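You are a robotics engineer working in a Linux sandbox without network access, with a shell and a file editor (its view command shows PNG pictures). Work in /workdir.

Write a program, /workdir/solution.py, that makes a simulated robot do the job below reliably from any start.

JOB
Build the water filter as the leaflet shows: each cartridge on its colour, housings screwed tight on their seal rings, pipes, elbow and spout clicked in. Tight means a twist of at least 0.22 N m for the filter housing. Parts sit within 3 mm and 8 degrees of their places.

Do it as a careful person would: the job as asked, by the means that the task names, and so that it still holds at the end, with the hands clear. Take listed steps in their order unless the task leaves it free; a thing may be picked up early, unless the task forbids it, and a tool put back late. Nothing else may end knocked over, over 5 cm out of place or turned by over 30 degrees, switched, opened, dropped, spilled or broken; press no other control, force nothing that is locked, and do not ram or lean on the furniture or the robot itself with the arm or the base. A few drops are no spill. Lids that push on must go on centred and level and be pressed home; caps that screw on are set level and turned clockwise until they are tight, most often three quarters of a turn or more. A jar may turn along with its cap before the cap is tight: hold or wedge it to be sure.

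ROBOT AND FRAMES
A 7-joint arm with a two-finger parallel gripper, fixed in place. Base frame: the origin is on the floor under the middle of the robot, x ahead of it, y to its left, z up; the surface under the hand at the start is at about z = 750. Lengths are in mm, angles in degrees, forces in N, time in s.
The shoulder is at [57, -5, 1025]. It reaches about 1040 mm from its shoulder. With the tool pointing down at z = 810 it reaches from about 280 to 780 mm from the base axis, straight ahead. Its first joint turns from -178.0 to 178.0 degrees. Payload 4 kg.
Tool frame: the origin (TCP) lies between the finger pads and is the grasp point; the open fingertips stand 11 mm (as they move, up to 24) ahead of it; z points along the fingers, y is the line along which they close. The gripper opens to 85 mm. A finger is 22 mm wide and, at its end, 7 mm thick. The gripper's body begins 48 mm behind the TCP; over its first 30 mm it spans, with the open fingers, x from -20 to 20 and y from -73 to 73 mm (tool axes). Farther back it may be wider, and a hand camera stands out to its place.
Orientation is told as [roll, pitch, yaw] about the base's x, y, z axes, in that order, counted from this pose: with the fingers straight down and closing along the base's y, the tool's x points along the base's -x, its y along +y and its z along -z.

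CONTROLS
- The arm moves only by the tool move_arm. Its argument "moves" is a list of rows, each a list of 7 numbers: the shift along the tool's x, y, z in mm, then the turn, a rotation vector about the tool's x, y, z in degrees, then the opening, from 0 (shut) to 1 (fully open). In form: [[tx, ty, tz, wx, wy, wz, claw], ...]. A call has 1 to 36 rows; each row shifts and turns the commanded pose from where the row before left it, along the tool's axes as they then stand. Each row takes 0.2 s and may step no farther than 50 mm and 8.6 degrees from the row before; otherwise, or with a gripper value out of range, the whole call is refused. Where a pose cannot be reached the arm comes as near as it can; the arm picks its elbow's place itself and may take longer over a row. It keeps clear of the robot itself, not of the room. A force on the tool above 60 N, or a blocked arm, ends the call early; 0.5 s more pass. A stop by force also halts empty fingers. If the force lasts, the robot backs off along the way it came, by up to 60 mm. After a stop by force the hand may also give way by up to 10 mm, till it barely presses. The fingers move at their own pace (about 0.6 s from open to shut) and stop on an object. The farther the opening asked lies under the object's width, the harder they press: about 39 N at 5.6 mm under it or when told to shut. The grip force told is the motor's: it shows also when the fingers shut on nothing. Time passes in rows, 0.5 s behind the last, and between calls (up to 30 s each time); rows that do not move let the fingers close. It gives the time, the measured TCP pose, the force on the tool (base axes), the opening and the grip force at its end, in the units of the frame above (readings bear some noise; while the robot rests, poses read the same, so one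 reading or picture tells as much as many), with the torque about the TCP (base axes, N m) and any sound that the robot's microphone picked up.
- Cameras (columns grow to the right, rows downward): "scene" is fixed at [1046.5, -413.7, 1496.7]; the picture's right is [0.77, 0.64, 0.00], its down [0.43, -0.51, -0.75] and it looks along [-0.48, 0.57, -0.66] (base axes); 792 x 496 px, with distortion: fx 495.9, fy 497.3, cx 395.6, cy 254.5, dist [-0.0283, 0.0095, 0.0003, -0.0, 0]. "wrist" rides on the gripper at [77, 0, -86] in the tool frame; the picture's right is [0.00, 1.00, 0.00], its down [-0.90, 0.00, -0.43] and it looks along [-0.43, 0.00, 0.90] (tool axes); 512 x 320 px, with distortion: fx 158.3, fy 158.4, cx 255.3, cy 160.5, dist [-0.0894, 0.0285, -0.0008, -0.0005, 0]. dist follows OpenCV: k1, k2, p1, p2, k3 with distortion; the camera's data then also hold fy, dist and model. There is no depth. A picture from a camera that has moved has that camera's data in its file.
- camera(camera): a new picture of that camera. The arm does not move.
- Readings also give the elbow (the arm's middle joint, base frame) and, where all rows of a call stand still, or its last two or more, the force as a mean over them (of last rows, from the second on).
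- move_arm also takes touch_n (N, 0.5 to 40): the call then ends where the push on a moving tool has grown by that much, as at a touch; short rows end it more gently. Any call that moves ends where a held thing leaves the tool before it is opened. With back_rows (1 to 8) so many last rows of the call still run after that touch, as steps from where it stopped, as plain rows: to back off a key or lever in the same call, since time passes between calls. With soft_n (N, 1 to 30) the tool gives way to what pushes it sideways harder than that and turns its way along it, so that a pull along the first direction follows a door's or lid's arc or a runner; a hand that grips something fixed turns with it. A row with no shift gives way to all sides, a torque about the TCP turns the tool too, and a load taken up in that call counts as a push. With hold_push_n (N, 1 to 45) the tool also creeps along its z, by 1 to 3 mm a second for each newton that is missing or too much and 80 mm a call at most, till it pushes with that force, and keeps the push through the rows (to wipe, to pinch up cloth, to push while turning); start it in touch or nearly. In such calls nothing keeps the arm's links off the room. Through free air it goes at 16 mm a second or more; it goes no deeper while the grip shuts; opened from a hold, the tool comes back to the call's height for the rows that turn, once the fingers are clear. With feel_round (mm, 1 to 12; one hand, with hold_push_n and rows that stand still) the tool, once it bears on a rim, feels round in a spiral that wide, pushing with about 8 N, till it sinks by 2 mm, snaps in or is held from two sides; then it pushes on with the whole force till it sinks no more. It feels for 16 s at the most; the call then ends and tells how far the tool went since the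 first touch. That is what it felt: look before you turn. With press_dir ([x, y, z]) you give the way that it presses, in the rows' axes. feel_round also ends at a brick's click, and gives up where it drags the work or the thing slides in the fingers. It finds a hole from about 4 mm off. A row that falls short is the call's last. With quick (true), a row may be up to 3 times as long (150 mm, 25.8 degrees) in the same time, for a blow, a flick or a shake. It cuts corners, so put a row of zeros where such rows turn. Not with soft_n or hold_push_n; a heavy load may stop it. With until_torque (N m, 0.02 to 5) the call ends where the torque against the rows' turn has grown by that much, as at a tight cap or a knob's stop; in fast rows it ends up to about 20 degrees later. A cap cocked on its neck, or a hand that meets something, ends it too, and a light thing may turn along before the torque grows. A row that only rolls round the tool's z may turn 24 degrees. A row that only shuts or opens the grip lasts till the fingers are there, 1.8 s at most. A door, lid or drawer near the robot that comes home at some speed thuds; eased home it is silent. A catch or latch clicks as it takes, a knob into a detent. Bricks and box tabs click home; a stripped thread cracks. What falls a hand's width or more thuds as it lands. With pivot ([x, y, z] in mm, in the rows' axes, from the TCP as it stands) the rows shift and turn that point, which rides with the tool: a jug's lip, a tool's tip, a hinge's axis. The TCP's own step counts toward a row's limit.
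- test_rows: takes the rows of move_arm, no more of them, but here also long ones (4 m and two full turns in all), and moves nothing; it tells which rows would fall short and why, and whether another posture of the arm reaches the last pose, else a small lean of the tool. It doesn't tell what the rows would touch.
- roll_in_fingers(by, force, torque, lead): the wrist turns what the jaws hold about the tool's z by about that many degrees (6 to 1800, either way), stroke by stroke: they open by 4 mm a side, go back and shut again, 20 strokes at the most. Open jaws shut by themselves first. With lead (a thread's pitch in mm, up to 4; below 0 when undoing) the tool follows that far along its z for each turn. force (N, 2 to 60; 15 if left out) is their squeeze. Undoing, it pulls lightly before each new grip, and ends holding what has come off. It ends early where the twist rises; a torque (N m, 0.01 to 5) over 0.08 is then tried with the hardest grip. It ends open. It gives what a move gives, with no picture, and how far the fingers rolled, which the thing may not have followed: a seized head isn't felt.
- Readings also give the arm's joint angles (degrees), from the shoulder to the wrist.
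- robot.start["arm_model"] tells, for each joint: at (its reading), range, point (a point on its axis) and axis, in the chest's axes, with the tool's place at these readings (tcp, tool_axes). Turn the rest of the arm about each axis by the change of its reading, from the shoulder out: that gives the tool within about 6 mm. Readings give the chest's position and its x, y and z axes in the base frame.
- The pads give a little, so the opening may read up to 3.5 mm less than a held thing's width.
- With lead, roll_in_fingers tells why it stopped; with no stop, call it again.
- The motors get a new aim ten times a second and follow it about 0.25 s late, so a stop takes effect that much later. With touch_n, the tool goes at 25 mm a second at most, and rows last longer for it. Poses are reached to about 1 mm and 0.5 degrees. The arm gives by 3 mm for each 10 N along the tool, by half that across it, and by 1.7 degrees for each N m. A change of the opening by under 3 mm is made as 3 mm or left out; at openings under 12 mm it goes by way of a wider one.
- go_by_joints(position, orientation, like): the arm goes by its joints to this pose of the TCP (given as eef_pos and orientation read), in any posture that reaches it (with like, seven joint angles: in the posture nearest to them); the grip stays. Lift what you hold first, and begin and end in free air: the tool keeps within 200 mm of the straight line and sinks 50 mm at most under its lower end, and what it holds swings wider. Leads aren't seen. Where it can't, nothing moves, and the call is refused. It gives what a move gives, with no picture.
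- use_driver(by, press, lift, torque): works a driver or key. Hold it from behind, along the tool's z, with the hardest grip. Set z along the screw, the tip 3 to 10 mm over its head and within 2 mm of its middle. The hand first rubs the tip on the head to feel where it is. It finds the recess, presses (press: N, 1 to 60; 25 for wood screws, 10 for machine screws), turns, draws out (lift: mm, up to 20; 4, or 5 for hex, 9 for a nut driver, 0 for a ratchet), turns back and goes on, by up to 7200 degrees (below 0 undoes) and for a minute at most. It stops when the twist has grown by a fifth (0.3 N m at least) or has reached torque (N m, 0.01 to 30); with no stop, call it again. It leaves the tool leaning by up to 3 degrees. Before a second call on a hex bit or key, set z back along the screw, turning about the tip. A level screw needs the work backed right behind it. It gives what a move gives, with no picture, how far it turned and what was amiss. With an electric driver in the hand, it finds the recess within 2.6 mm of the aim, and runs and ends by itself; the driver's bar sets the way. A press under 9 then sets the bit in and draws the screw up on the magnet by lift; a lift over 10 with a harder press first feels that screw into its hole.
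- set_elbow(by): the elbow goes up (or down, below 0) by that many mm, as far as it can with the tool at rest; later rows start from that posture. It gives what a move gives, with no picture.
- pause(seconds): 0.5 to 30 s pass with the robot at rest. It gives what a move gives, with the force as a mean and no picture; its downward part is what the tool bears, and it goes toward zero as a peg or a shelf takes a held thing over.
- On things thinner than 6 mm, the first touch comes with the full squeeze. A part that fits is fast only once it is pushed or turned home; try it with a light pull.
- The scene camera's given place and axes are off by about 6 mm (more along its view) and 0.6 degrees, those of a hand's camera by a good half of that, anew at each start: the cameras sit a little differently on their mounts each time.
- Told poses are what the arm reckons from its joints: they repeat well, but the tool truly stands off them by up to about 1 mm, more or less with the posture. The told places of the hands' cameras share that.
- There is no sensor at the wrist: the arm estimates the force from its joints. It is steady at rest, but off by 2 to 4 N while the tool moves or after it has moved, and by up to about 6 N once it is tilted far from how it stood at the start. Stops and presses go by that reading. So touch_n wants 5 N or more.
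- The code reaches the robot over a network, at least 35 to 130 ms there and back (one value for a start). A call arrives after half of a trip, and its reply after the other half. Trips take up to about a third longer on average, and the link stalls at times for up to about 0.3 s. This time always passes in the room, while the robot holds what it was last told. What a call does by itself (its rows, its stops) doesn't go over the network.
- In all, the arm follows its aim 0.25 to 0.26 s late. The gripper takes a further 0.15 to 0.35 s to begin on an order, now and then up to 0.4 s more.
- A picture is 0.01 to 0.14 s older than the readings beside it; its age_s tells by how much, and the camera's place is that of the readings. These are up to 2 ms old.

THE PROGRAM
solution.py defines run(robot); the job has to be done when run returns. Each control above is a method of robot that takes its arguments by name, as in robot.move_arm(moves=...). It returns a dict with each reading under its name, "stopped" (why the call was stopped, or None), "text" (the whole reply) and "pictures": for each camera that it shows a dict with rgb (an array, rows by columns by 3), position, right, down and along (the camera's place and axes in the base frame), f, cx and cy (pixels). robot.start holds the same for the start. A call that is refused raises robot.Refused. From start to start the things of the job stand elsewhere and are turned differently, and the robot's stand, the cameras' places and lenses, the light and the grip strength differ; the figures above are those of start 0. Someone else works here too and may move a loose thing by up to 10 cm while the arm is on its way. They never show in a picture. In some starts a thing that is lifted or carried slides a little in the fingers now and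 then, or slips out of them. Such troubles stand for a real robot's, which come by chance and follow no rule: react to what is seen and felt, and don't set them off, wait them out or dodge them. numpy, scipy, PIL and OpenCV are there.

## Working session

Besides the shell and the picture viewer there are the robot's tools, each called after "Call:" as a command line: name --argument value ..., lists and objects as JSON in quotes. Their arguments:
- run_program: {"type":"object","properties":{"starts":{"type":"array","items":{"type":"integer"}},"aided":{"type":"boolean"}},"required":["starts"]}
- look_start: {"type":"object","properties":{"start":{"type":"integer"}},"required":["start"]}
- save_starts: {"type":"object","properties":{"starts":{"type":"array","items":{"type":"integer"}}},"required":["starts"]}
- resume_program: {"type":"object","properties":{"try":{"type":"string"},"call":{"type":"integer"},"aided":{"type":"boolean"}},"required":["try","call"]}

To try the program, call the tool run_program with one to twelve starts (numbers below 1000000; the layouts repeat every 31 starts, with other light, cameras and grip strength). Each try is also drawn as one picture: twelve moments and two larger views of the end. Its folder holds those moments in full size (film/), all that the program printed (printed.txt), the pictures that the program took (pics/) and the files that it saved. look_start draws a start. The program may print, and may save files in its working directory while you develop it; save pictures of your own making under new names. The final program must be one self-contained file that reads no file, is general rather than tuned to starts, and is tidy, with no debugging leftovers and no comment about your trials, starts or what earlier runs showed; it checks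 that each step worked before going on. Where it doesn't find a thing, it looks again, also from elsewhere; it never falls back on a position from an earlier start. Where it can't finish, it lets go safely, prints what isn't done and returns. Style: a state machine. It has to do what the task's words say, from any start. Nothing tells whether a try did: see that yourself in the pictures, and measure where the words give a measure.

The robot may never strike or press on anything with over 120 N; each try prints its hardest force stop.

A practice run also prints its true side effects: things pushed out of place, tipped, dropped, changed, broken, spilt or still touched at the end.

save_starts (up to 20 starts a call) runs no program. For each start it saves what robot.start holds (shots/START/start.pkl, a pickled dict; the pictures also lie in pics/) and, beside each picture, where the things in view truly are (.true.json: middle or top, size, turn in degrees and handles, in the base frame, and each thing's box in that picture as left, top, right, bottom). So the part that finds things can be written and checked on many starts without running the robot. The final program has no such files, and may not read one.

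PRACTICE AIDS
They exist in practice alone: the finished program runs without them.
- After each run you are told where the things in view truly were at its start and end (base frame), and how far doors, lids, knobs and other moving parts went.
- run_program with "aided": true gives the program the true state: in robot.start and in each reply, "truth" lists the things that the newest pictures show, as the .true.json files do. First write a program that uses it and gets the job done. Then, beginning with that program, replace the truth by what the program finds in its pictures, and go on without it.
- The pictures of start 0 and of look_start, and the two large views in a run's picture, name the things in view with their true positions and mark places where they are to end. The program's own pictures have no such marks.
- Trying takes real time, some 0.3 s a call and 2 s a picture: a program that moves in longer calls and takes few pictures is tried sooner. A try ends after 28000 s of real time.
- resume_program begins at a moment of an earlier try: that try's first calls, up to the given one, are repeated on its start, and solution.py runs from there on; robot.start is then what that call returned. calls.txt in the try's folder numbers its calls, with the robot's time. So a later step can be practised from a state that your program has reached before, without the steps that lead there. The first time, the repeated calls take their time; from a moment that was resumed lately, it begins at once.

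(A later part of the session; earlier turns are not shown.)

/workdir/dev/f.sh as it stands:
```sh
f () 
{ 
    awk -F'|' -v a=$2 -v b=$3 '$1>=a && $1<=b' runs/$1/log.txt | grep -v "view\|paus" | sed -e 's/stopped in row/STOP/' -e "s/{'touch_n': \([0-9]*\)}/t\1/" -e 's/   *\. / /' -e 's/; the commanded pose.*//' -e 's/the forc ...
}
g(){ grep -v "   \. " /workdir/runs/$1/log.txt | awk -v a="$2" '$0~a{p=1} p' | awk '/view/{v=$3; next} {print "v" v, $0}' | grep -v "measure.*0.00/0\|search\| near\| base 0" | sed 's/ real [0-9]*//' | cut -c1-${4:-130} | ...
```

```bash
cd /workdir && cat src/i_plan.py src/j_move.py
```

```text
# ---------------------------------------------------------------------------------------------- planning

SAFE_Z = TRAY_Z + 145  # the hand and its load travel above this height, and so above every loose part
STAND_OFF = 45.0       # the hand comes at a grasp along its fingers from this far
REGRASP = 3.0          # the cost of putting a part down and taking one anew
WOBBLE = 9.0           # the cost of plugging the spout in by its thin pipe, which turns in the fingers
DETOUR = 16.0          # the cost taken for the rest of a way that is not worked out yet

Load = namedtuple('Load', 'shape pose width')  # pose: the part in the tool frame
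Place = namedtuple('Place', 'pose rise seat', defaults=[20.0, False])  # rise: how far the way up from it must be free
Hold = namedtuple('Hold', 'cost twin')
Route = namedtuple('Route', 'cost place')
Stroke = namedtuple('Stroke', 'cost grasp tools')
Transfer = namedtuple('Transfer', 'cost thing grasp twin place')
NO_HOLD, NO_ROUTE, NO_TRANSFER = Hold(np.inf, None), Route(np.inf, None), Transfer(np.inf, None, None, None, None)


class Room:
    """The free space round the hand and its load."""

    def __init__(self, scene, kinematics, *without):
        self.scene, self.kinematics = scene, kinematics
        self.points = scene.obstacles(*without)

    def hand_gap(self, tool, width):
        """How much room the hand has to spare; negative if it is too near to something."""
        boxes = hand_boxes(width)
        corners = apply(tool, box_corners(boxes))
        gaps = (corners[..., 2] - self.scene.floor(corners)).min(1)
        if (gaps > BOX_MARGINS).all():
            near = apply(inverse(tool), self.points[self.points[:, 2] > corners[..., 2].min() - HORIZON])
            near = near[((near > boxes[:, 0].min(0) - HORIZON) & (near < boxes[:, 1].max(0) + HORIZON)).all(1)]
            gaps = np.minimum(gaps, box_distance(boxes, near))
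        return min((gaps - BOX_MARGINS).min(), HORIZON)

    def above(self, tool, width, load=None, extra=0.0):
        """The pose raised to the travelling height, and drawn in if it is then out of reach."""
        points = box_corners(hand_boxes(width)).reshape(-1, 3)
        if load:
            points = np.vstack([points, apply(load.pose, load.shape.skin[::5])])
        return self.kinematics.within_reach(raised(tool, max(0.0, SAFE_Z - apply(tool, points)[:, 2].min()) + extra))

    def overhead(self, tool, width, load=None):
        """The same, but raised further where something tall is near."""
        for extra in range(0, 240, 15):
            high = self.above(tool, width, load, extra)
            if self.hand_gap(high, width) > 10 and not (load and load.shape.gap(high @ load.pose, self.points) < 8):
                return high
        raise Trouble('there is no free way')

    def access(self, shape, tool, grasp, rise):
        """The cost of taking or leaving a part with the tool there: open along the fingers, and upward with the part."""
        gap = self.hand_gap(tool, grasp.opening)
        if gap < -grasp.leeway:
            return np.inf
        back, lifted = backed(tool, STAND_OFF), raised(tool, rise)
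        high_back, high = self.above(back, grasp.opening), self.above(lifted, grasp.width)
        if self.kinematics.solve(high_back, back, tool, lifted, high) is None:
            return np.inf
        way_in = [tool] + straight(tool, back, 23) + straight(back, raised(high_back, 40), 30)
        own = np.vstack([apply(inverse(T) @ tool @ inverse(grasp.pose), shape.skin[::3]) for T in way_in])
        if (box_distance(hand_boxes(grasp.opening), own[own[:, 2] < fingertip(grasp.opening)]) < OWN_MARGINS).any():
            return np.inf
        for T in straight(tool, back, 23) + straight(back, high_back) + straight(tool, lifted, 35) + straight(lifted, high):
            gap = min(gap, self.hand_gap(T, grasp.opening))
            if gap < -grasp.leeway:
                return np.inf
        return 1.5 * float(ramp(gap, 4, 0)) + 4 * max(-gap, 0.0)

    def hold(self, kind, place, grasp, twins=None):
        """The cheapest of the twin ways to hold a part at a place by a grasp; one that swivels fits its seat any way round."""
        options, twins = [], [(twin, 0.0) for twin in twins or kind.twins]
        if place.seat and kind.swivels:
            twins += [(turn(Z, yaw), REGRASP + abs(yaw) / 120) for yaw in range(-165, 181, 15) if yaw]
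        for twin, extra in twins:
            tool = place.pose @ twin @ grasp.pose
            stretch = self.kinematics.stretch(np.array([tool, raised(tool, place.rise)])).max()
            lean = angle_between(tool[:3, 2], -Z)
            joints = self.kinematics.solve(tool) if lean < 70 and stretch < self.kinematics.span else None
            if joints is not None:
                strain = ramp(stretch, self.kinematics.span - 25, self.kinematics.span) + abs(joints[0, 2]) / 60
                strain += self.scene.mistrust(tool)
                options.append(Hold(extra + (lean / 45) ** 2 + 0.7 * (joints[0, 6] / 160) ** 2 + strain, twin))
        best = NO_HOLD
        for cost, twin in sorted(options, key=lambda option: option.cost):
            if cost < best.cost:
                cost += self.access(kind.shape, place.pose @ twin @ grasp.pose, grasp, place.rise)
                best = Hold(cost, twin) if cost < best.cost else best
        return best

    def nudges(self, point, radius):
        """Tool poses with the closed fingertips at a point on a rod's axis, from the lowest and steepest onward."""
        tools = [pointing(point + rise * Z, bearing(point) + side, lean) @ shift(11 * np.sign(lean), 0, -fingertip(0))
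                 for rise, lean, side in product((-5, 0, 0.4 * radius), (0, 20, 35, 50), (0, 35, -35, 70, -70))]
        return [tool for tool in tools if self.kinematics.solve(tool) is not None and self.hand_gap(tool, 0) > 0]

    def sweep(self, thing, tool, way, length):
        """Both ends of a level stroke through a tool pose that pushes a part along; None if there is no room for it."""
        starts = (shift(-back * way) @ tool for back in range(12, 50, 4))
        start = next((T for T in starts if box_distance(hand_boxes(0), apply(inverse(T), thing.skin)).min() > 3), None)
        if start is None:
            return None
        end, grasp = shift((length + 4) * way) @ start, Grasp(inverse(thing.pose) @ start, 0, 0, 0)
        path = [start, *straight(start, end, 10), backed(end, STAND_OFF)]
        free = self.kinematics.solve(start, end) is not None and all(self.hand_gap(T, 0) > 0 for T in path)
        return (start, end) if free and self.access(thing.kind.shape, start, grasp, 0.0) < np.inf else None

    def free_spots(self, kind, count, away_from=None):
        """The roomiest places, well apart, where a part can be put down."""
        spots = self.scene.ground
        spots = spots[(np.abs(np.hypot(*spots[:, :2].T) - 540) < 180)]
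        if away_from is not None:
            spots = spots[np.linalg.norm(spots[:, :2] - away_from[:2], axis=1) > 190]
        tall = self.points[self.points[:, 2] > TRAY_Z + 12]
        room = np.minimum(KDTree(tall[:, :2]).query(spots[:, :2])[0], 140)
        flat = KDTree(self.points[:, :2]).query(spots[:, :2])[0]
        room = np.where(flat > min(kind.shape.reach + 6, 45), room + 0.2 * np.minimum(flat, 80), 0)
        chosen = []
        while len(chosen) < count and room.size and room.max() > 50:
            chosen.append(spots[room.argmax()])
            room[np.linalg.norm(spots - chosen[-1], axis=1) < 90] = 0
        return chosen

    def parking_places(self, kind, T, count, away_from=None):
        """Places to put down a part that is now turned like T: each as it will come to rest, and as it is held now.

        A round part that lies can also be stood up; one that stands on a single stem must be laid down.
        """
        rest = kind.nearest_rest(T)
        if kind.swivels and rest.orientation is UPRIGHT:
            ways = [[turn(Z, yaw) @ other.orientation] for other in kind.rests if other is not rest for yaw in range(0, 360, 45)]
        else:
            as_held = rest.orientation @ aligning(T[2, :3], rest.orientation[2, :3])
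            ways = [[turn(Z, yaw) @ rest.orientation, turn(Z, yaw) @ as_held] for yaw in np.arange(0, rest.period, 45)]
        if kind.round and rest.orientation is not UPRIGHT:
            ways.append([UPRIGHT])
        stops = [[Place(shift(*spot[:2], 0) @ resting(kind.shape, orientation, spot[2] + 2 * k)) for k, orientation in enumerate(way)]
                 for spot, way in product(self.free_spots(kind, count, away_from), ways)]
        return [stop for stop in stops if kind.shape.gap(stop[0].pose, self.points) > 4]


class Planner:
    """Chooses the next transfer that brings a part nearer to its goal: directly, by way of a new grasp, or after
    another part has been moved out of the way."""

    def __init__(self, scene, kinematics):
        self.scene, self.kinematics = scene, kinematics
        self.failed = []  # (kind, grasp) of picks that went wrong

    def room(self, *without):
        return Room(self.scene, self.kinematics, *without)

    def doubt(self, kind, grasp):
        return 2.5 * sum(kind is other and np.abs(untwist(inverse(bad.pose) @ grasp.pose)).max() < 8 for other, bad in self.failed)

    @staticmethod
    def lift(kind):
        """How far a part goes straight up to come free of what it stands in."""
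        return 40.0 if kind is SPOUTS else 20.0

    def starts(self, thing, grasps, *without):
        """How each grasp can take the part where it is."""
        room, place = self.room(thing, *without), Place(thing.pose, self.lift(thing.kind))
        return [room.hold(thing.kind, place, grasp) for grasp in grasps]

    def ease(self, thing, *without):
        grasps = thing.kind.grasps
        return min(hold.cost + grasp.cost for grasp, hold in zip(grasps, self.starts(thing, grasps, *without)))

    def cheapest(self, thing, grasps, starts, routes):
        options = [Transfer(hold.cost + grasp.cost + route.cost + self.doubt(thing.kind, grasp), thing, grasp, hold.twin, route.place)
                   for grasp, hold, route in zip(grasps, starts, routes) if np.isfinite(hold.cost + route.cost)]
        return min(options, key=lambda transfer: transfer.cost, default=NO_TRANSFER)

    @staticmethod
    def route(room, kind, place, grasp, onward=0.0):
        cost, twin = room.hold(kind, place, grasp)
        return NO_ROUTE if twin is None else Route(cost + onward, place._replace(pose=place.pose @ twin))

    def by_way_of(self, room, kind, grasps, routes, stops, usable, limit=np.inf):
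        """The routes, bettered for the usable grasps by leaving the part at a stop and taking it anew.

        A stop lists the place where the part comes to rest, then any others at which it may be let go for that.
        """
        better = list(routes)
        takers = sorted(zip(kind.grasps, routes), key=lambda pair: pair[0].cost + pair[1].cost)
        for stop in stops:
            onward = limit
            for grasp, route in takers:
                if grasp.cost + route.cost < onward:
                    onward = min(onward, room.hold(kind, stop[0], grasp).cost + grasp.cost + route.cost)
            for i, (k, place) in product(usable, enumerate(stop)):
                if onward + REGRASP + k < better[i].cost:
                    better[i] = min(better[i], self.route(room, kind, place, grasps[i], onward + REGRASP + k), key=lambda r: r.cost)
        return better

    def aside(self, thing, away_from, effort=PLAIN):
        """The transfer that takes a part to a free spot."""
        room, grasps = self.room(thing), thing.kind.grasps_for(thing.pose, effort)
        starts = self.starts(thing, grasps)
        usable = [i for i, hold in enumerate(starts) if hold.twin is not None]
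        stops = room.parking_places(thing.kind, thing.pose, 2, away_from)
        routes = self.by_way_of(room, thing.kind, grasps, [NO_ROUTE] * len(grasps), stops, usable, 0.0)
        return self.cheapest(thing, grasps, starts, routes)

    def neighbours(self, thing, point):
        """The other loose parts, from the nearest to a point onward."""
        return sorted((other for other in self.scene.things if other is not thing and not other.mounted),
                      key=lambda other: np.linalg.norm(other.middle[:2] - point[:2]))

    def plan(self, thing, goal):
        transfers = (self.plan_with(thing, goal, effort) for effort in (PLAIN, SKEWED, CRAMPED))
        return next((transfer for transfer in transfers if transfer is not NO_TRANSFER), NO_TRANSFER)

    def plan_with(self, thing, goal, effort):
        kind, room, grasps = thing.kind, self.room(thing), thing.kind.grasps_for(thing.pose, effort)
        routes = [self.route(room, kind, goal, grasp, WOBBLE * (kind is SPOUTS and grasp.width < 12)) for grasp in kind.grasps]
        routes += [NO_ROUTE] * (len(grasps) - len(routes))
        for other, height in product(self.neighbours(thing, goal.pose[:3, 3]), np.linspace(0, goal.rise, 3)):
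            gap = kind.shape.distance(apply(inverse(raised(goal.pose, height)), other.skin)).min()
            if gap < (120 if all(route is NO_ROUTE for route in routes) else 1):
                return self.aside(other, goal.pose[:3, 3], effort)
        starts = self.starts(thing, grasps)
        best = self.cheapest(thing, grasps, starts, routes)
        if best.cost > (REGRASP + 2) * (2 if kind.swivels else 1):
            usable = [i for i, hold in enumerate(starts) if hold.twin is not None]
            parked = self.by_way_of(room, kind, grasps, routes, room.parking_places(kind, thing.pose, 3), usable, DETOUR)
            best = self.cheapest(thing, grasps, starts, parked)
        return self.after_clearing(thing, grasps, routes, best)

    def push(self, thing, home, pushes, twins=None):
        """The best way to press a part home, and the tool's pose once it is there."""
        room = self.room(thing)
        options = [(room.hold(thing.kind, Place(home), push, twins), push) for push in pushes]
        hold, push = min(options, key=lambda option: option[0].cost + option[1].cost)
        if hold.twin is None:
            raise Trouble(f'the {thing.kind.name} cannot be pressed')
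        return push, home @ hold.twin @ push.pose

    def swivel(self, thing, angle):
        """The grasp, and the tool's poses, that turn a seated part by as much of an angle as one stroke can."""
        room, best = self.room(thing), Stroke(np.inf, None, None)
        for grasp, whole in product(thing.kind.grasps_for(thing.pose, SKEWED), (angle, angle - 360 * np.sign(angle))):
            cost = grasp.cost + abs(whole) / 120
            if cost < best.cost:
                cost += room.hold(thing.kind, Place(thing.pose, 0.0), grasp).cost
            if cost < best.cost:
                tools = [thing.pose @ turn(Z, part) @ grasp.pose for part in np.linspace(0, whole, 2 + int(abs(whole) / 6))]
                free = list(takewhile(lambda T: self.kinematics.solve(tools[0], T) is not None and room.hand_gap(T, grasp.width) > 0, tools))
                while len(free) > 1 and np.isinf(room.access(thing.kind.shape, free[-1], grasp, 0.0)):
                    free.pop()
                left = abs(whole) * (len(tools) - len(free)) / (len(tools) - 1)
                cost += (left > 0) * (REGRASP + left / 15)
                best = Stroke(cost, grasp, free) if len(free) > 1 and cost < best.cost else best
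        if best.grasp is None:
            raise Trouble(f'the {thing.kind.name} cannot be turned')
        return best

    def shove(self, thing):
        """The ends of the stroke that is likely to push a part to where it is easiest to take; None if there is none."""
        kind, room, best = thing.kind, self.room(thing), Stroke(np.inf, None, None)
        tall, ground = KDTree(room.points[room.points[:, 2] > TRAY_Z + 12, :2]), KDTree(self.scene.ground[:, :2])
        for point, radius in kind.shape.knots():
            point = apply(thing.pose, point)
            lever, tools = point - thing.middle, room.nudges(point, radius)
            for way, length in product(map(heading, range(0, 360, 30)), (25, 50, 75)):
                angle = np.degrees(np.cross(lever, length * way)[2] / (lever @ lever + (0.6 * kind.shape.reach) ** 2))
                pushed = shift(length * way) @ about(point, turn(Z, angle)) @ thing.pose
                after = Thing(kind, kind.lying(pushed, self.scene.floor(point + length * way)))
                gaps = np.minimum(tall.query(after.skin[:, :2])[0], HORIZON)
                cost = length / 40 + 12 * (gaps < 4).mean() - gaps.min() / 10 + max(np.hypot(*after.middle[:2]) - 750, 0) / 25
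                if abs(angle) < 50 and cost < best.cost and ground.query(after.middle[:2])[0] < 25:
                    ends = next(filter(None, (room.sweep(thing, tool, way, length) for tool in tools)), None)
                    cost += min(self.ease(after, thing), DETOUR) + self.scene.mistrust(ends[0]) if ends else np.inf
                    best = Stroke(cost, None, ends) if cost < best.cost else best
        return best.tools

    def after_clearing(self, thing, grasps, routes, best):
        """The first move of a cheaper plan that takes neighbours out of the way, if there is one."""
        if best.cost < REGRASP:
            return best
        near, routes = self.neighbours(thing, thing.middle)[:4], [route._replace(cost=min(route.cost, DETOUR)) for route in routes]

        def cost_without(*group):
            return self.cheapest(thing, grasps, self.starts(thing, grasps, *group), routes).cost

        ideal, plain = cost_without(*near), cost_without()
        for group in (group for size in (1, 2, 3) for group in combinations(near, size)):
            if ideal + REGRASP * len(group) < min(best.cost, plain):
                cost = cost_without(*group) + REGRASP * (len(group) - 1)
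                if cost + REGRASP < min(best.cost, plain):
                    clearing = min((self.aside(other, thing.middle) for other in group), key=lambda transfer: transfer.cost)
                    best = min(best, clearing._replace(cost=cost + clearing.cost), key=lambda transfer: transfer.cost)
        return best


# ---------------------------------------------------------------------------------------------- moving about


class Mover:
    """Takes the hand, and the part that it holds, from place to place and looks at things."""

    def __init__(self, arm, eye, scene):
        self.arm, self.eye, self.scene = arm, eye, scene
        self.carried = self.load = None

    def room(self):
        return Room(self.scene, self.arm.kinematics, self.carried)

    def holds(self):
        return self.load is not None and self.arm.width > max(SHUT, self.load.width - 6)

    def require(self, arrived):
        if self.load and not self.holds():
            raise Trouble(f'the {self.carried.kind.name} slipped out of the fingers')
        if not arrived:
            raise Trouble(f'a move ended early: {self.arm.stopped or "out of reach"}')

    def travel(self, target):
        """Rise, swing over at the travelling height and come down to the target."""
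        arm, room = self.arm, self.room()
        step = 25.0 if self.load else 40.0
        high, end = (room.overhead(T, arm.width, self.load) for T in (arm.tool, target))
        solved = arm.kinematics.solve(end)
        if solved is None:
            raise Trouble('the place is out of reach')
        if np.linalg.norm(high[:3, 3] - arm.tool[:3, 3]) > 3:
            self.require(arm.move(high, step) or np.linalg.norm(arm.force) < 15)
        count = int(max(np.abs(solved[0] - arm.joints).max() / 6.5, np.linalg.norm(end[:3, 3] - arm.tool[:3, 3]) / step)) + 1
        shares = np.linspace(0, 1, count + 1)[:, None]
        path = arm.kinematics.forward(arm.joints + shares * (solved[0] - arm.joints))
        offset = untwist(inverse(path[0]) @ arm.tool)
        path = [room.overhead(T @ twist(offset * (1 - share)), arm.width, self.load) for T, share in zip(path[1:-1], shares[1:])]
        if not arm.follow(path + [end]):
            self.require(np.linalg.norm(arm.force) < 15)
            self.require(arm.move(room.overhead(raised(arm.tool, 50), arm.width, self.load), step) or np.linalg.norm(arm.force) < 15)
            self.require(arm.go_by_joints(room.overhead(raised(end, 50), arm.width, self.load), solved[0]))
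            self.require(arm.move(end, step))
        if end[2, 3] > target[2, 3] + 0.5:
            self.require(arm.move(target, 15, touch_n=15))
        self.require(True)

    def viewpoint(self, point, height, aside=0.0, azimuth=0.0, leans=(0, 15, 30, 45)):
        """A tool pose whose camera looks down on a point, from a little to its side; as near to that as the arm can."""
        kinematics, radial, room = self.arm.kinematics, bearing(point), self.room()
        for outward, share in product((0, 60, 120), (1, 0.75, 0.5, 0)):
            facing, tools = radial + share * azimuth, []
            for lean in leans:
                tool = pointing((0, 0, 0), facing, lean)
                camera = point + height * (Z - np.tan(np.radians(lean - 8)) * heading(facing))
                camera += aside * heading(radial + 90) + outward * heading(radial)
                tools.append(shift(camera - (tool @ self.eye.mount)[:3, 3]) @ tool)
            for tool in sorted(tools, key=lambda T: max(kinematics.stretch(T), kinematics.span - 10)):
                tool = room.overhead(tool, self.arm.width, self.load)
                if kinematics.solve(tool) is not None:
                    return tool
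        raise Trouble('the place cannot be looked at')

    def look_at(self, point, height=240.0, **options):
        self.travel(self.viewpoint(point, height, **options))
        return self.eye.look()

    def close_on(self, thing, grasp, tool, thinnest=np.inf):
        """Come at a part along the fingers and close them on it; `thinnest` admits a grip on a thinner stretch of it."""
        arm = self.arm
        self.require(arm.move(backed(tool, 14), 16, touch_n=15))
        self.require(arm.move(tool, 7, rest=1, touch_n=9) or np.linalg.norm((arm.tool - tool)[:3, 3]) < 1.5)
        arm.set_opening(0)
        arm.follow([arm.aim], rest=1)
        if not min(grasp.width, thinnest) - 4.5 < arm.width < grasp.width + 4:
            closed = arm.width
            arm.set_opening(grasp.opening)
            raise Trouble(f'the fingers closed to {closed:.0f} mm, not on the {thing.kind.name}')
        held = inverse(arm.tool) @ thing.pose
        self.carried, self.load = thing, Load(thing.kind.shape, shift(0, -(held @ grasp.pose)[1, 3], 0) @ held, arm.width)

    def lift(self, height):
        """Lift the part straight up; tells whether it came free, and stops pulling if it holds fast."""
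        arm, free = self.arm, self.arm.force
        stuck = not arm.rise(height, step=5, touch_n=11) and arm.force[2] < free[2] - 5
        self.require(True)
        if stuck:
            arm.unload(free)
        return not stuck

    def let_go(self):
        """Open the fingers as far as there is room, and draw them back."""
        arm, room, thing = self.arm, self.room(), self.carried
        skin = apply(self.load.pose, self.load.shape.skin)
        way = [arm.tool, *straight(arm.tool, backed(arm.tool, STAND_OFF), 15)]

        def clear(width):
            own = min(box_distance(finger_boxes(width), skin + [0, 0, back]).min() for back in range(0, int(STAND_OFF), 6))
            return min(own - 2, *(room.hand_gap(T, width) for T in way), 3.0)

        thing.pose = arm.tool @ self.load.pose
        self.carried = self.load = None
        arm.set_opening(max((min(arm.width + play, FULL_WIDTH) for play in (20, 15, 10)), key=clear))
        self.require(arm.move(backed(arm.tool, STAND_OFF), 12))
```

```bash
cd /workdir && cat src/g_kinds.py src/c_parts.py src/a_head.py
```

```text
# ---------------------------------------------------------------------------------------------- kinds of parts

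Grasp = namedtuple('Grasp', 'pose width opening cost leeway', defaults=[0.0])  # pose: the tool in the part's frame
Handle = namedtuple('Handle', 'point axis width endwise cost', defaults=[False, 0.0])  # a rod, to be pinched across or by its ends
Effort = namedtuple('Effort', 'skews play leeway')  # how widely grasps are sought, the fingers' play, and the safety margin given up
Rest = namedtuple('Rest', 'orientation period')  # a way to lie, and the yaw after which that looks the same


def pinches(closing, width, lows, tilts, depths=(11,), at=(0, 0), play=10.0, cost=0.0):
    """Grasps on an upright line of a part, closing along the bearing `closing`.

    The pads touch the line from a height in `lows` upward and pass it by one of `depths`; the tool leans by one of
    `tilts` from straight down.
    """
    across, side = heading(closing), heading(closing + 90)
    grasps = {}
    for low, tilt, depth, roll in product(lows, tilts, depths, (1, -1)):
        sine, cosine = np.sin(np.radians(abs(tilt))), np.cos(np.radians(tilt))
        ahead = min(depth - 11 * cosine, 12 * sine)
        entry = max(-ahead * sine / max(cosine, 1e-3), (ahead * cosine - 11) / max(sine, 1e-3))
        toward = side if tilt >= 0 else -side
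        approach = sine * toward - cosine * Z
        tip = np.array([*at, low - entry]) + ahead * toward
        tool = pose(np.array([np.cross(roll * across, approach), roll * across, approach]).T, tip - fingertip(width) * approach)
        grasps[low, tilt, round(ahead), roll] = Grasp(tool, width, width + play, cost + 0.25 * max(0, 9 - depth))
    return list(grasps.values())


def prods(width, point, line=0, tilts=(0, 10, -10, 20, -20, 30, -30), play=0.0, cost=0.0):
    """Ways to bear on a point from above with the lowest edges of the fingertips, which run along the bearing `line`."""
    tools = [pointing(point, line + side, tilt) @ shift(11 * np.sign(tilt), 0, -fingertip(width)) for side in (90, -90) for tilt in tilts]
    return [Grasp(tool, width, width + play, cost) for tool in tools]


@dataclass(eq=False)
class Kind:
    name: str
    shape: Shape
    count: int
    twins: list  # turns that leave the part looking the same
    rests: list
    grasps: list
    pushes: tuple = ()  # ways to press the part home
    handles: tuple = ()
    swivels: bool = False  # it can be turned in its socket

    def __post_init__(self):
        self.round = len(self.twins) > 2
        self.grasps = self.fitting(self.grasps)

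    def fitting(self, grasps):
        """The grasps in which the open fingers clear the part."""
        return [grasp for grasp in grasps
                if box_distance(finger_boxes(grasp.opening), apply(inverse(grasp.pose), self.shape.skin)).min() > 1.5]

    def squared(self, T):
        """Of a part's twin poses, the one nearest to its listed way of lying."""
        if self.round:
            return T @ turn(Z, np.degrees(np.arctan2(-T[2, 0], T[2, 1])))
        return max((T @ twin for twin in self.twins), key=lambda each: each[2, 1])

    def nearest_rest(self, T):
        return max(self.rests, key=lambda rest: rest.orientation[2, :3] @ T[2, :3])

    def lying(self, T, floor):
        """The pose in which the part comes to rest when it is let go at T."""
        T = self.squared(T)
        orientation = pose(T[:3, :3]) @ aligning(self.nearest_rest(T).orientation[2, :3], T[2, :3])
        return shift(*apply(T, self.shape.middle)[:2], 0) @ resting(self.shape, orientation, floor)

    def grasps_for(self, T, effort):
        """The standard grasps, and those on the handles that suit the way the part lies, skewed about the handles' axes."""
        grasps, down = [], -T[2, :3]
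        for handle, sense, skew in product(self.handles, (1, -1), effort.skews):
            if abs(down @ handle.axis) < 0.75 and not (skew and handle.endwise):
                level = unit(np.cross(down, handle.axis))
                line = sense * (level if handle.endwise else np.array(handle.axis, float))
                under = unit(down - line * (down @ line)) if not handle.endwise else unit(np.cross(handle.axis, level))
                frame = pose(np.array([np.cross(under, line), under, line]).T, handle.point) @ turn(Z, skew)
                for tilt, depth in product((35, 45, 60, 75, 90)[:5 if sense > 0 else 4], (3.5, 6.5) if skew else DEPTHS[:2]):
                    half = min(11, depth / max(np.sin(np.radians(2 * tilt)), 1e-3))
                    pinched = pinches(0, handle.width, (-half,), (tilt,), (depth,), play=8 if skew else 10, cost=handle.cost + 0.8 + abs(skew) / 20)
                    grasps += [grasp._replace(pose=frame @ grasp.pose) for grasp in pinched if grasp.pose[1, 0] < 0.3]
        return [grasp._replace(opening=min(grasp.opening, grasp.width + effort.play), leeway=effort.leeway)
                for grasp in self.grasps + self.fitting(grasps)]


def turns(count):
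    return [turn(Z, 360 * k / count) for k in range(count)]


UPRIGHT = np.eye(4)
LEANS = np.arange(0, 91, 15)
BOTH_WAYS = np.arange(-90, 91, 15)
DEPTHS = (4.5, 6.5, 11)
RING_WALL = (26.65, 0)
SKEWS = (0, 7, -7, 14, -14, 25, -25)
PLAIN, SKEWED, CRAMPED = Effort((0,), 14, 0.0), Effort(SKEWS, 14, 0.0), Effort(SKEWS, 5, 1.2)

PIPES = Kind('pipe', PIPE, 2, turns(2), [Rest(UPRIGHT, 180), Rest(turn(X, 90), 360)],
             pinches(0, 56, (19,), LEANS, DEPTHS) + pinches(90, 15.8, (19,), (-30, -15, 0, 15, 30), at=(20, 0), cost=5),
             prods(33, (0, 0, 37), play=6),
             [Handle((0, 0, 23), X, 56, True)] + [Handle((x, 0, 10), Z, 15.8) for x in (-20, 20)]
             + [Handle((x, 0, 18.5), Z, 37, True) for x in (-20, 20)])
ELBOWS = Kind('elbow', ELBOW, 1, turns(1), [Rest(turn(X, 90), 360), Rest(turn(X, -90), 360), Rest(UPRIGHT, 360)],
              pinches(90, 15.8, (19,), (-45, -30, -15, 0, 15, 30, 45))
              + pinches(0, 36.9, (20,), BOTH_WAYS, DEPTHS, at=(-10.5, 0), cost=0.3),
              [push for line in (0, 45, 90, 135) for push in prods(0, (0, 0, 37), line)],
              [Handle((0, 0, 9), Z, 15.8), Handle((0, 0, 15), Z, 15.8), Handle((-21, 0, 29), X, 15),
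               Handle((0, 0, 18.5), Z, 37, True), Handle((-10.5, 0, 29), X, 36.9, True)], swivels=True)
SPOUTS = Kind('spout', SPOUT, 1, turns(1), [Rest(turn(Y, 92.4), 360), Rest(turn(Y, -92.4), 360), Rest(UPRIGHT, 360)],
              [grasp for depth, cost in ((4.5, 1.6), (6.5, 0.6), (8.5, 0), (11, 0))
               for grasp in pinches(90, 18, (20,), BOTH_WAYS, (depth,), cost=cost)]
              + pinches(90, 10, (60,), BOTH_WAYS, DEPTHS, play=14, cost=0.5) + pinches(90, 10, (80,), BOTH_WAYS, DEPTHS, play=14, cost=1)
              + pinches(0, 10, (80, 100), BOTH_WAYS, play=14, cost=1),
              [grasp._replace(width=0) for closing in range(0, 180, 30) for grasp in pinches(closing, 10, (43,), BOTH_WAYS, play=14)],
              [Handle((0, 0, 25), Z, 18)] + [Handle((0, 0, z), Z, 10) for z in (60, 90)]
              + [Handle(np.add(a, b) / 2, unit(np.subtract(b, a)), width, cost=width / 2.5)
                 for a, b, width in zip(HOOK, HOOK[1:], (13, 14, 10, 17, 16, 11))],
              swivels=True)
RINGS = Kind('seal ring', RING, 3, turns(24), [Rest(UPRIGHT, 1)],
             pinches(0, 6.8, (0.7,), (0,), at=RING_WALL, play=14)
             + pinches(0, 6.8, (1.3,), (0,), at=RING_WALL, play=14, cost=0.5)
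             + pinches(0, 6.8, (2.0,), (-12, 12), (6,), at=RING_WALL, play=14, cost=2))
CARTRIDGES = [Kind(name, shape, 1, turns(24) + [shift(0, 0, 100) @ turn(X, 180) @ twin for twin in turns(24)],
                   [Rest(UPRIGHT, 1), Rest(turn(X, 90), 180)],
                   pinches(0, 38.6, (75,), LEANS, play=14) + pinches(0, 38.6, (45,), (75, 90), play=14)
                   + pinches(0, 38.6, (75,), (45, 60, 90), (4,)) + pinches(0, 38.6, (45,), (90,), (4,)))
              for name, shape in (('sediment cartridge', SEDIMENT), ('carbon cartridge', CARBON), ('mineral cartridge', MINERAL))]
HOUSINGS = Kind('housing', HOUSING, 3, turns(24), [Rest(UPRIGHT, 1), Rest(turn(X, 90), 360)],
                pinches(0, 33.8, (113,), (0, 10, 20), play=14) + pinches(0, 33.8, (115,), (30, 38, 45, 52, 60), play=14)
                + pinches(0, 53.6, (60,), (60, 75, 90), (5, 11), play=12, cost=1),
                handles=[Handle((0, 0, 30), Z, 53.6, cost=1), Handle((0, 0, 75), Z, 53.6), Handle((0, 0, 117), Z, 33.8, cost=2)])
KINDS = [HOUSINGS, *CARTRIDGES, RINGS, PIPES, ELBOWS, SPOUTS]

# Ways to press on a ring that stands high on its +x side: round the neck, and outside the neck's rim.
STRADDLES = [push for line in (0, 30, -30, 60, -60, 90) for push in prods(49.5, (0, 0, 5), line, play=14.5, cost=abs(line) / 30)]
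WIPES = ([Grasp(about((25.2, 0, 16), turn(Y, -lean)) @ push.pose, 0, 0, cost, 1.0)
          for lean, cost in ((18, 0), (12, 3)) for push in prods(0, (32.2, 0, 16), 0, [0])]
         + prods(0, (32.2, 0, 16), 0, (0, 10, -10, 20, -20), cost=6)
         + prods(0, (25.6, 0, 16), 90, (10, -10), cost=6) + prods(0, (26.3, 0, 16), 90, (20, -20), cost=6))


# ---------------------------------------------------------------------------------------------- the kit

TABLE_Z, TRAY_Z = 749.7, 754.7

# The base's frame lies under its middle, with x from IN to OUT and the sockets on the -y side.
DECK, SOCKET_TOP, NECK_TOP = 36.0, 50.0, 53.0
BASE_HALF = np.array([155.0, 64.0])
PIPE_SEATS, INLET, OUTLET = ((-42.5, -42), (42.5, -42)), (-132, -42), (132, -42)
NECKS = ((-85, 22), (0, 22), (85, 22))
STEM, STEM_RADIUS = 11.7, 4.2

PORTS = ([post(DECK, SOCKET_TOP, 8.6, BLUE, 4.6, (x + dx, y)) for x, y in PIPE_SEATS for dx in (-20, 20)]
         + [post(DECK, SOCKET_TOP, 8.5, GREY, 4.9, at) for at in (INLET, OUTLET)]
         + [post(DECK, NECK_TOP, 23.5, WHITE, 20.1, at) for at in NECKS])
BASE = Shape(PORTS + [post(DECK, DECK + 0.1, port.bore, SHADE, at=port.start[:2]) for port in PORTS], backdrop=WHITE,
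             blocks=[np.vstack([lattice(np.linspace(-155, 155, 45), np.linspace(-64, 64, 19), [DECK])]
                               + [outline(*BASE_HALF, z, 7) for z in (0, 9, 18, 27)])])

# The tray's frame lies on its floor, with the rails for the rings on the -y side.
TRAY_HALF, RAIL_TOP, HOLDER = np.array([370.0, 160.0]), 9.4, (325, 124.5)
STANDS = ([post(0, 11, 8.5, SLATE, 4.8, at) for at in ((-245, 115), (-205, 115), (-245, 45), (-205, 45), (-305, 95))]
          + [post(0, 36, 13.5, SLATE, 10.5, HOLDER)])
TRAY = Shape(STANDS + [Rod((x - 31, y, 7), (x + 31, y, 7), 2, SLATE) for x in (-95, 0, 95) for y in (-104, -72)]
             + [Rod((-368, y, 4), (368, y, 4), 3, SLATE) for y in (-158, 158)]
             + [Rod((x, -158, 4), (x, 158, 4), 3, SLATE) for x in (-368, 368)])

# The leaflet's frame lies on the table under the middle of its lower edge; it leans back toward +y.
LEAFLET_HALF, LEAFLET_LENGTH, LEAFLET_LEAN = 210.0, 297.0, turn(X, -27)
LEAFLET = apply(LEAFLET_LEAN, lattice(np.linspace(-LEAFLET_HALF, LEAFLET_HALF, 43), [0], np.linspace(0, LEAFLET_LENGTH, 31)))
LEAFLET_STAND = lattice(np.linspace(-214, 214, 23), np.linspace(8, 190, 10), [3])

# Each part's frame lies at its lowest point, with z up as it is mounted.
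PIPE = Shape([rod for x in (-20, 20) for rod in (post(0, STEM, STEM_RADIUS, PALE, at=(x, 0)),
                                                post(STEM, 34, 7.9, PALE, at=(x, 0)), post(34, 37, 6.6, PALE, at=(x, 0)))]
             + [Rod((-13, 0, 29.2), (13, 0, 29.2), 6.2, BLUE)])
ELBOW = Shape([post(0, STEM, STEM_RADIUS, GREY), post(STEM, 34, 7.9, GREY), post(34, 37, 6.6, GREY),
               Rod((0, 0, 29), (-25.5, 0, 29), 7, GREY), Rod((-25.5, 0, 29), (-29, 0, 29), 7.9, RED)])
HOOK = [(0, -y, z) for y, z in ((0, 118), (5.5, 130), (17, 137), (39, 137), (47.5, 131.5), (50.5, 121), (50.5, 108))]
SPOUT = Shape([post(0, 12, STEM_RADIUS, CHROME), post(12, 33, 8.9, CHROME), post(33, 39, 8.4, CHROME), post(39, 42, 6.4, CHROME),
               post(42, 118, 4.8, CHROME)] + [Rod(start, end, 4.8, CHROME) for start, end in zip(HOOK, HOOK[1:])])
SPOUT_FEET = np.array([(0, 0, 13, 10), (*HOOK[1], 4.8), (*HOOK[-2], 4.8)])  # the balls that it lies on: middles and radii
RING = Shape([post(0.4, 4.6, 29, RED, 24.3)])
SEDIMENT, CARBON = Shape([post(0, 100, 19.2, PALE, 4.6)]), Shape([post(0, 100, 19.2, BLACK)])
MINERAL = Shape([post(low, high, 19.2, colour, 4.6) for low, high, colour in ((8, 91, GREEN), (99, 100, GREEN), (0, 8, CLEAR), (91, 99, CLEAR))])
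HOUSING = Shape([post(0, 8, 27.6, BLUE, 24.5), post(8, 99.5, 26.8, CLEAR, 24.5), post(99.5, 103.5, 27.4, BLUE),
                 post(103.5, 127, 16.9, BLUE)])


"""Build the three-stage water filter of the leaflet.

The hand camera finds every part by its colours and its shape, and measures it again in the fingers.
A state machine takes the parts in the leaflet's order: pipes, elbow, seal rings, cartridges, housings, spout.
Lengths are in mm, angles in degrees, forces in N. A pose is a 4 x 4 matrix in the robot's base frame.
"""
from collections import namedtuple
from copy import copy
from dataclasses import dataclass, field
from enum import Enum, auto
from itertools import combinations, permutations, product, takewhile

import cv2
import numpy as np
from scipy.optimize import least_squares
from scipy.spatial import KDTree
from scipy.spatial.transform import Rotation

cv2.setNumThreads(1)

# ---------------------------------------------------------------------------------------------- poses

X, Y, Z = np.eye(3)


def unit(v):
    v = np.asarray(v, float)
    return v / np.maximum(np.linalg.norm(v, axis=-1, keepdims=True), 1e-9)


def pose(rotation=np.eye(3), position=(0, 0, 0)):
    out = np.eye(4)
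    out[:3, :3], out[:3, 3] = rotation, position
    return out


def shift(x, y=None, z=None):
    return pose(position=x if y is None else (x, y, z))


def turn(axis, angle):
    return pose(Rotation.from_rotvec(unit(axis) * angle, degrees=True).as_matrix())


def twist(six):
    """The pose given by a shift and a rotation vector."""
    return pose(cv2.Rodrigues(np.radians(six[3:6]))[0], six[:3])


def untwist(T):
    return np.r_[T[:3, 3], Rotation.from_matrix(T[:3, :3]).as_rotvec(degrees=True)]


def inverse(T):
    return pose(T[:3, :3].T, -T[:3, :3].T @ T[:3, 3])


def apply(T, points):
    return np.asarray(points, float) @ T[:3, :3].T + T[:3, 3]


def about(point, T):
    """The motion T, carried out about a point instead of the origin."""
    return shift(point) @ T @ shift(-np.asarray(point, float))


def angle_between(a, b):
    return float(np.degrees(np.arccos(np.clip(unit(a) @ unit(b), -1, 1))))


def aligning(a, b):
    """The smallest turn that takes direction a to direction b."""
    axis = np.cross(a, b)
    return turn(axis if np.linalg.norm(axis) > 1e-9 else np.cross(a, [0.6, 0.48, 0.64]), angle_between(a, b))


def bearing(v):
    return float(np.degrees(np.arctan2(v[1], v[0])))


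def heading(angle):
    return np.array([np.cos(np.radians(angle)), np.sin(np.radians(angle)), 0.0])


def wrap(angle):
    return (angle + 180) % 360 - 180


def ramp(value, zero, one):
    return np.clip((value - zero) / (one - zero), 0, 1)
```

```bash
cd /workdir && . dev/f.sh; g 030_start12470 "DROP" 30 150; echo; g 030_start12485 "DROP" 200 150 | grep -n "DROP\|PRINT" ; cat dev/hooks.py | head -80; cat dev/lv.py
```

```text
v 68|113 DROP 0.3
v 73|120 PRINT CARRY: the pipe slipped out of the fingers
v 73|120 RECOVER 0 pipe
v 74|121 SURVEY 0 pipe
v30 105|152  measure pipe 0.00/246 moved [-0.3 1.9 -0.1] at [483.6 520.3 794.6] up [-0.06, 0.03, 1.0]
v32 111|163  atseat 0.26/149 [0.1 0.1 4.3 -1.0 0.7 0.2]
v32 111|163 NEXT_STEP 0 pipe
v32 111|163 LOCATE 0 pipe
v34 118|174  measure pipe 0.96/150 moved [0.3 -1.0 -0.0] at [278.0 329.8 771.2] up [-0.12, 0.04, 0.99]
v34 118|174 PLAN 0 pipe
v34 118|174  plan pipe seat yaw 0 cost 0.1 w56 gc0.0 lean 7>0 r 429>650
v34 118|174 PICK 0 pipe
v35 123|184  measure pipe 0.94/265 moved [0.5 -0.1 0.2] at [278.5 329.7 771.4] up [-0.11, 0.05, 0.99]
v35 128|192 CARRY 0 pipe
v36 130|193  inhand 0.92/113    [-0.2 0.4 0.0 -0.1 -1.1 -0.3]
v36 133|202 SEAT 0 pipe
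v37 135|203  inhand 0.90/120    [-0.0 -0.0 0.2 -0.3 1.7 -0.2]
v38 138|205  inhand 0.92/118    [0.0 0.0 -0.0 -0.6 1.4 -0.4]
v38 152|222 CHECK 0 pipe
v40 158|226  atseat 0.87/166 [-0.1 -0.0 0.9 -0.3 0.1 0.0]
v40 158|226 NEXT_STEP 1 pipe
v40 158|226 LOCATE 1 pipe
v42 165|234  measure pipe 0.88/138 moved [0.2 -0.5 -0.8] at [511.7 451.6 773.2] up [0.0, 0.0, 1.0]
v42 165|234 PLAN 1 pipe
v42 165|234  plan pipe seat yaw -180 cost 2.5 w56 gc1.1 lean 0>0 r 688>687
v42 165|234 PICK 1 pipe
v43 170|242  measure pipe 0.92/243 moved [0.1 -0.2 0.1] at [511.8 451.4 773.3] up [0.0, 0.0, 1.0]
v43 172|246 PRINT PICK: a move ended early: stopped in row 3: the force on the tool changed by as much as was asked; the commanded pose now lies on th
v43 172|246 RECOVER 1 pipe
v43 173|247 SURVEY 1 pipe

1:v 68|126 DROP 0.3
2:v 73|133 PRINT CARRY: the pipe slipped out of the fingers
28:v43 171|281 PRINT PICK: a move ended early: stopped in row 3: the force on the tool changed by as much as was asked; the commanded pose now lies on th
40:v57 223|351 DROP 0.0
41:v57 227|357 PRINT CARRY: the pipe slipped out of the fingers
67:v79 326|504 DROP 0.6
68:v79 331|512 PRINT CARRY: the elbow slipped out of the fingers
84:v109 423|636 PRINT SURVEY: no elbow is found
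99:v139 515|782 PRINT SURVEY: no elbow is found
114:v169 607|928 PRINT SURVEY: no elbow is found
116:v169 607|928 PRINT Not done: elbow, spout


# ======== development hooks (not part of the final program)
import pickle,time,builtins,os,traceback,functools
np.set_printoptions(precision=1,suppress=True,linewidth=220)
LOG=open('log.txt','w'); os.makedirs('v',exist_ok=True); G={'n':0,'t':0,'B':None,'tr':[],'t0':time.time()}
START=int(os.getcwd().split('start')[-1].split('_')[0])
def log(*a): builtins.print('%d|%.0f'%(G.get('calls',0),G['t']),*a,file=LOG,flush=True)
def print(*a):
    log('PRINT',*a); G['tr'].append(('%d:'%len(G['B'].done))+' '.join(map(str,a))[:90])
def f1(v): return '['+' '.join('%.1f'%x for x in v)+']'
def dump_scene(name):
    b=G['B']; sc=b.scene
    pickle.dump(dict(base=sc.base,tray=sc.tray,leaflet=sc.leaflet,ground=sc.ground,things=[(KINDS.index(t.kind),t.pose,t.mounted) for t in sc.things],part=sc.things.index(b.part) if b.part in sc.things else None,done=[sc.things.index(t) for _,t in b.done],
        order=[KINDS.index(s.kind) for s in b.steps or []],white=np.median(b.eye.whites,axis=0),correction=b.eye.correction,told_mount=b.eye.told_mount,kin=b.arm.kinematics.__dict__),open(f'v/{name}.pkl','wb'))
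class Spy:
    def __init__(s,r): s._r=r
    def __getattr__(s,n):
        f=getattr(s._r,n)
        if n in('start','Refused'): return f
        def g(**k):
            r=f(**k); G['calls']=G.get('calls',0)+1
            if n!='camera':
                G['t']=r['t']; o={a:b for a,b in k.items() if a not in('moves','position','orientation','like','press_dir','seconds')}
                log('   .',n[:4],len(k.get('moves',[])),o or '','p',f1(r['eef_pos']),'F',f1(r.get('mean force',r['wrist_force'])),'Mz %.2f w %.1f'%(r['wrist_torque'][2],r['grip_width']),r['stopped'] or '',r.get('heard',''),
                    [l for l in r['text'].split('\n') if 'fe' in l or 'short' in l] if 'feel_round' in k or 'short' in r['text'] else '')
            return r
        return g
def wrap_(cls,name,after):
    f=getattr(cls,name)
    @functools.wraps(f)
    def g(s,*a,**k):
        r=f(s,*a,**k); after(s,r,*a,**k); return r
    setattr(cls,name,g)
def saved(s,v):
    G['n']+=1; v.n=G['n']; d={k:getattr(v,k) for k in('told','pose','tool','width','rgb','focus','centre','lens','white')}; b=G['B']
    d['state']=G.get('state'); d['base']=b.scene.base; d['things']=[(KINDS.index(t.kind),t.pose) for t in b.scene.things]; d['part']=b.scene.things.index(b.part) if b.part in b.scene.things else None
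    if b.mover.load: d['load']=(KINDS.index(b.mover.carried.kind),b.grip)
    pickle.dump(d,open('v/%d.pkl'%v.n,'wb')); log('  view',v.n)
wrap_(Eye,'look',saved)
wrap_(Eye,'calibrate',lambda s,r,*a:log(' cal',untwist(s.correction)))
wrap_(Scene,'measure',lambda s,r,t,*a,**k:(t is G['B'].part or r.support<.55 or k) and log(' measure',t.kind.name,'%.2f/%d'%(r.support,r.sought),'moved',f1(apply(r.pose,t.kind.shape.middle)-t.middle),'at',f1(apply(r.pose,t.kind.shape.middle)),'up',np.round(r.pose[2,:3],2).tolist()))
wrap_(Scene,'refit_base',lambda s,r,*a,**k:log(' base %.2f/%d'%(r.support,r.sought),np.round(untwist(inverse(s.base)@r.pose),2).tolist()))
wrap_(Scene,'search',lambda s,r,k,*a,**kw:log(' search',k.name,a[3:],['%.2f'%f.proof+f1(apply(f.pose,k.shape.middle)) for f in sorted(r,key=lambda f:-f.proof)[:4]]))
wrap_(Builder,'seen_at_seat',lambda s,r,*a:log(' atseat %.2f/%d'%(r.support,r.sought),f1(s.offset(a[0],r.pose))))
_refit=Scene.refit
def refit(s,t,views,slack=(3,3,2,6,6,6),*a,**k):
    r=_refit(s,t,views,slack,*a,**k)
    if slack[0]==0.7: log(' near %.2f/%d'%(r.support,r.sought),f1(apply(r.pose,t.kind.shape.middle)-t.middle))
    return r
Scene.refit=refit
_fp=fit_pose
def fit_pose(shape,guess,views,slack,*a,**k):
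    r=_fp(shape,guess,views,slack,*a,**k)
    if slack is HELD or slack is HELD_SHINY or slack is SLID or slack is FALLEN: G.setdefault('fits',[]).append((r.support,r.sought))
    return r
_ex=Builder.examine_load
def ex(s,*a):
    g=s.grip; n0=G['n']; G['fits']=[]; v=_ex(s,*a); P=shift(0,0,fingertip(s.arm.width)-6); F=G['fits']
    log(' inhand %.2f/%d'%F[0],'loose %.2f'%max(F[1:15])[0] if F[1:] else '','again %.2f %.2f'%(F[-2][0],F[-1][0]) if G['n']>n0+1 else '','SLID' if g is not s.grip else '',f1(untwist(inverse(P)@s.mover.load.pose@inverse(g)@P))); return v
Builder.examine_load=ex
def planned(s,tr,*a):
    dump_scene('plan%d'%G['n'])
    if tr.thing is None: return log(' plan NONE')
    A=tr.thing.pose@tr.twin@tr.grasp.pose; B=tr.place.pose@tr.grasp.pose
    log(' plan',tr.thing.kind.name,'seat yaw %d'%wrap(bearing(tr.place.pose[:3,0])-bearing(s.scene.base[:3,0])) if tr.place.seat else 'park','cost %.1f w%d gc%.1f lean %d>%d'%(tr.cost,tr.grasp.width,tr.grasp.cost,angle_between(A[:3,2],-Z),angle_between(B[:3,2],-Z)),'r %d>%d'%(np.hypot(*A[:2,3]),np.hypot(*B[:2,3])))
wrap_(Planner,'plan',planned)
for st in State:
    if hasattr(Builder,st.name.lower()):
        def mk(n,f):
            def g(s):
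                G['state']=n; log(n.upper(),len(s.done),s.step.kind.name if s.steps else '','real %d'%(time.time()-G['t0']))
                if n=='next_step':
                    dump_scene('step%d'%len(s.done))
                    if 'hook' in G and G['hook'](s): return State.END
                return f(s)
            return g
        setattr(Builder,st.name.lower(),mk(st.name.lower(),getattr(Builder,st.name.lower())))
def run(robot):
    b=G['B']=Builder(Spy(robot))
exec(open('/workdir/dev/lib.py').read())
def lv(run,n):
    d=pickle.load(open(f'/workdir/runs/{run}/v/{n}.pkl','rb')); v=mkview(d,d['white'] if int(run[:3])>14 else None); v.n=n; return v
def lscene(run,name):
    d=pickle.load(open(f'/workdir/runs/{run}/v/{name}.pkl','rb')); sc=Scene(); sc.base,sc.tray,sc.leaflet,sc.ground=d['base'],d['tray'],d['leaflet'],d['ground']
    sc.things=[Thing(KINDS[k],T,m) for k,T,m in d['things']]; kin=Kinematics.__new__(Kinematics); kin.__dict__=d['kin']; return sc,kin,(sc.things[d['part']] if d['part'] is not None else None),d
if __name__=='__main__' and len(sys.argv)>2 and sys.argv[1].isdigit():
    # lv.py cols run:n[:half[:x,y,z]] ...   crop round the step's part with its believed pose
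    ims=[]
    for a in sys.argv[2:]:
        r,n,*k=a.split(':'); v=lv(r,n); d=v.d
        if k and k[0]=='f': im=cv2.convertScaleAbs(v.rgb[:,:,::-1],alpha=1.3)
        else:
            if 'load' in d: sh,T=KINDS[d['load'][0]].shape,v.tool@d['load'][1]
            else: kk,T=d['things'][d['part'] or 0]; sh=KINDS[kk].shape
            c=apply(T,sh.middle) if len(k)<2 else np.array(k[1].split(','),float)
            im=overlay(v,[(sh,T)] if len(k)<2 else [],c,float(k[0]) if k else sh.reach*1.6,n=330,gain=1.2)
        cv2.putText(im,a[4:],(5,15),0,0.45,(0,0,255),1); ims.append(im)
    cv2.imwrite('/workdir/dev/z.png',mont(ims,int(sys.argv[1])))
```

```bash
cd /workdir && . dev/f.sh; cat runs/030_start12470/printed.txt | tail -3; grep -n "DROP\|PRINT" runs/030_start12470/log.txt | cut -c1-110; f 030_start12470 168 173; f 030_start12485 168 172; f 030_start12485 322 331
```

```text
done 1 t=715 real=745 0:CARRY: the pipe slipped out of the fingers | 1:PICK: a move ended early: stopped in row 3: the force on the tool changed by as much as wa | 1:CARRY: the pipe slipped out of the fingers | 1:SURVEY: no pipe is found | 1:SURVEY: no pipe is found | 1:SURVEY: no pipe is found | 1:Not done: pipe, elbow, spout
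89:68|113 DROP 0.3
95:73|120 PRINT CARRY: the pipe slipped out of the fingers
230:172|246 PRINT PICK: a move ended early: stopped in row 3: the force on the tool changed by as much as was 
296:224|312 DROP 0.6
302:229|320 PRINT CARRY: the pipe slipped out of the fingers
413:321|422 PRINT SURVEY: no pipe is found
523:413|557 PRINT SURVEY: no pipe is found
633:505|683 PRINT SURVEY: no pipe is found
635:505|683 PRINT Not done: pipe, elbow, spout
168 move 6 t15 p [512.9 457.6 838.3] F [-1.2 0.4 -2.0] Mz 0.13 w 66.3   
170  measure pipe 0.92/243 moved [0.1 -0.2 0.1] at [511.8 451.4 773.3] up [0.0, 0.0, 1.0]
170  near 1.00/105 [0.1 0.0 0.4]
171 move 2 t15 p [514.6 456.7 807.5] F [-1.4 1.6 -1.3] Mz 0.20 w 66.3   
172 move 3 t9 p [515.0 456.3 801.3] F [-1.5 0.4 -0.1] Mz -0.02 w 66.0 STOP 3: touch
172 PRINT PICK: a move ended early: STOP 3: touch
172 RECOVER 1 pipe real 274
173 move 3  p [515.1 456.7 826.2] F [-1.3 -1.3 -2.5] Mz 0.02 w 66.3   
173 SURVEY 1 pipe real 275
169  measure pipe 0.95/245 moved [0.2 -0.3 0.1] at [422.9 500.2 773.3] up [0.0, 0.0, 1.0]
169  near 0.98/106 [0.1 -0.2 0.4]
170 move 2 t15 p [423.4 500.5 807.2] F [2.6 -0.6 1.7] Mz 0.38 w 66.3   
171 move 3 t9 p [423.6 500.4 802.0] F [-0.2 -1.4 1.2] Mz 0.21 w 66.3 STOP 3: touch
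171 PRINT PICK: a move ended early: STOP 3: touch
171 RECOVER 1 pipe real 291
172 move 3  p [423.5 500.9 827.1] F [2.6 -0.3 0.6] Mz 0.05 w 66.3   
172 SURVEY 1 pipe real 293
322 move 1  p [162.6 536.7 779.7] F [1.9 -0.9 0.4] Mz 0.32 w 37.1   
323 move 2  p [162.6 536.7 779.7] F [1.8 -1.0 0.3] Mz 0.32 w 37.1   
324 move 4 t11 p [162.1 536.5 799.1] F [2.3 -0.4 0.6] Mz -0.01 w 37.1   
324 CARRY 2 elbow real 513
326  inhand 0.83/64    [-1.0 0.1 -0.7 1.1 0.8 1.0]
326 DROP 0.6
327 move 6  p [162.2 536.3 927.8] F [2.3 -1.1 -0.1] Mz 0.16 w 37.1   
328 move 7  p [107.8 574.1 928.2] F [1.6 -0.7 0.1] Mz 0.05 w 37.1   
329 move 1  p [107.9 573.9 928.1] F [1.6 -0.7 0.1] Mz 0.05 w 49.5   
330 move 1  p [107.6 573.8 953.1] F [2.8 -0.5 -0.6] Mz 0.19 w 49.5  thud 
331 move 1  p [107.6 573.9 953.2] F [2.7 -0.6 -0.1] Mz 0.18 w 0.0   
331 PRINT CARRY: the elbow slipped out of the fingers
331 RECOVER 2 elbow real 522
```

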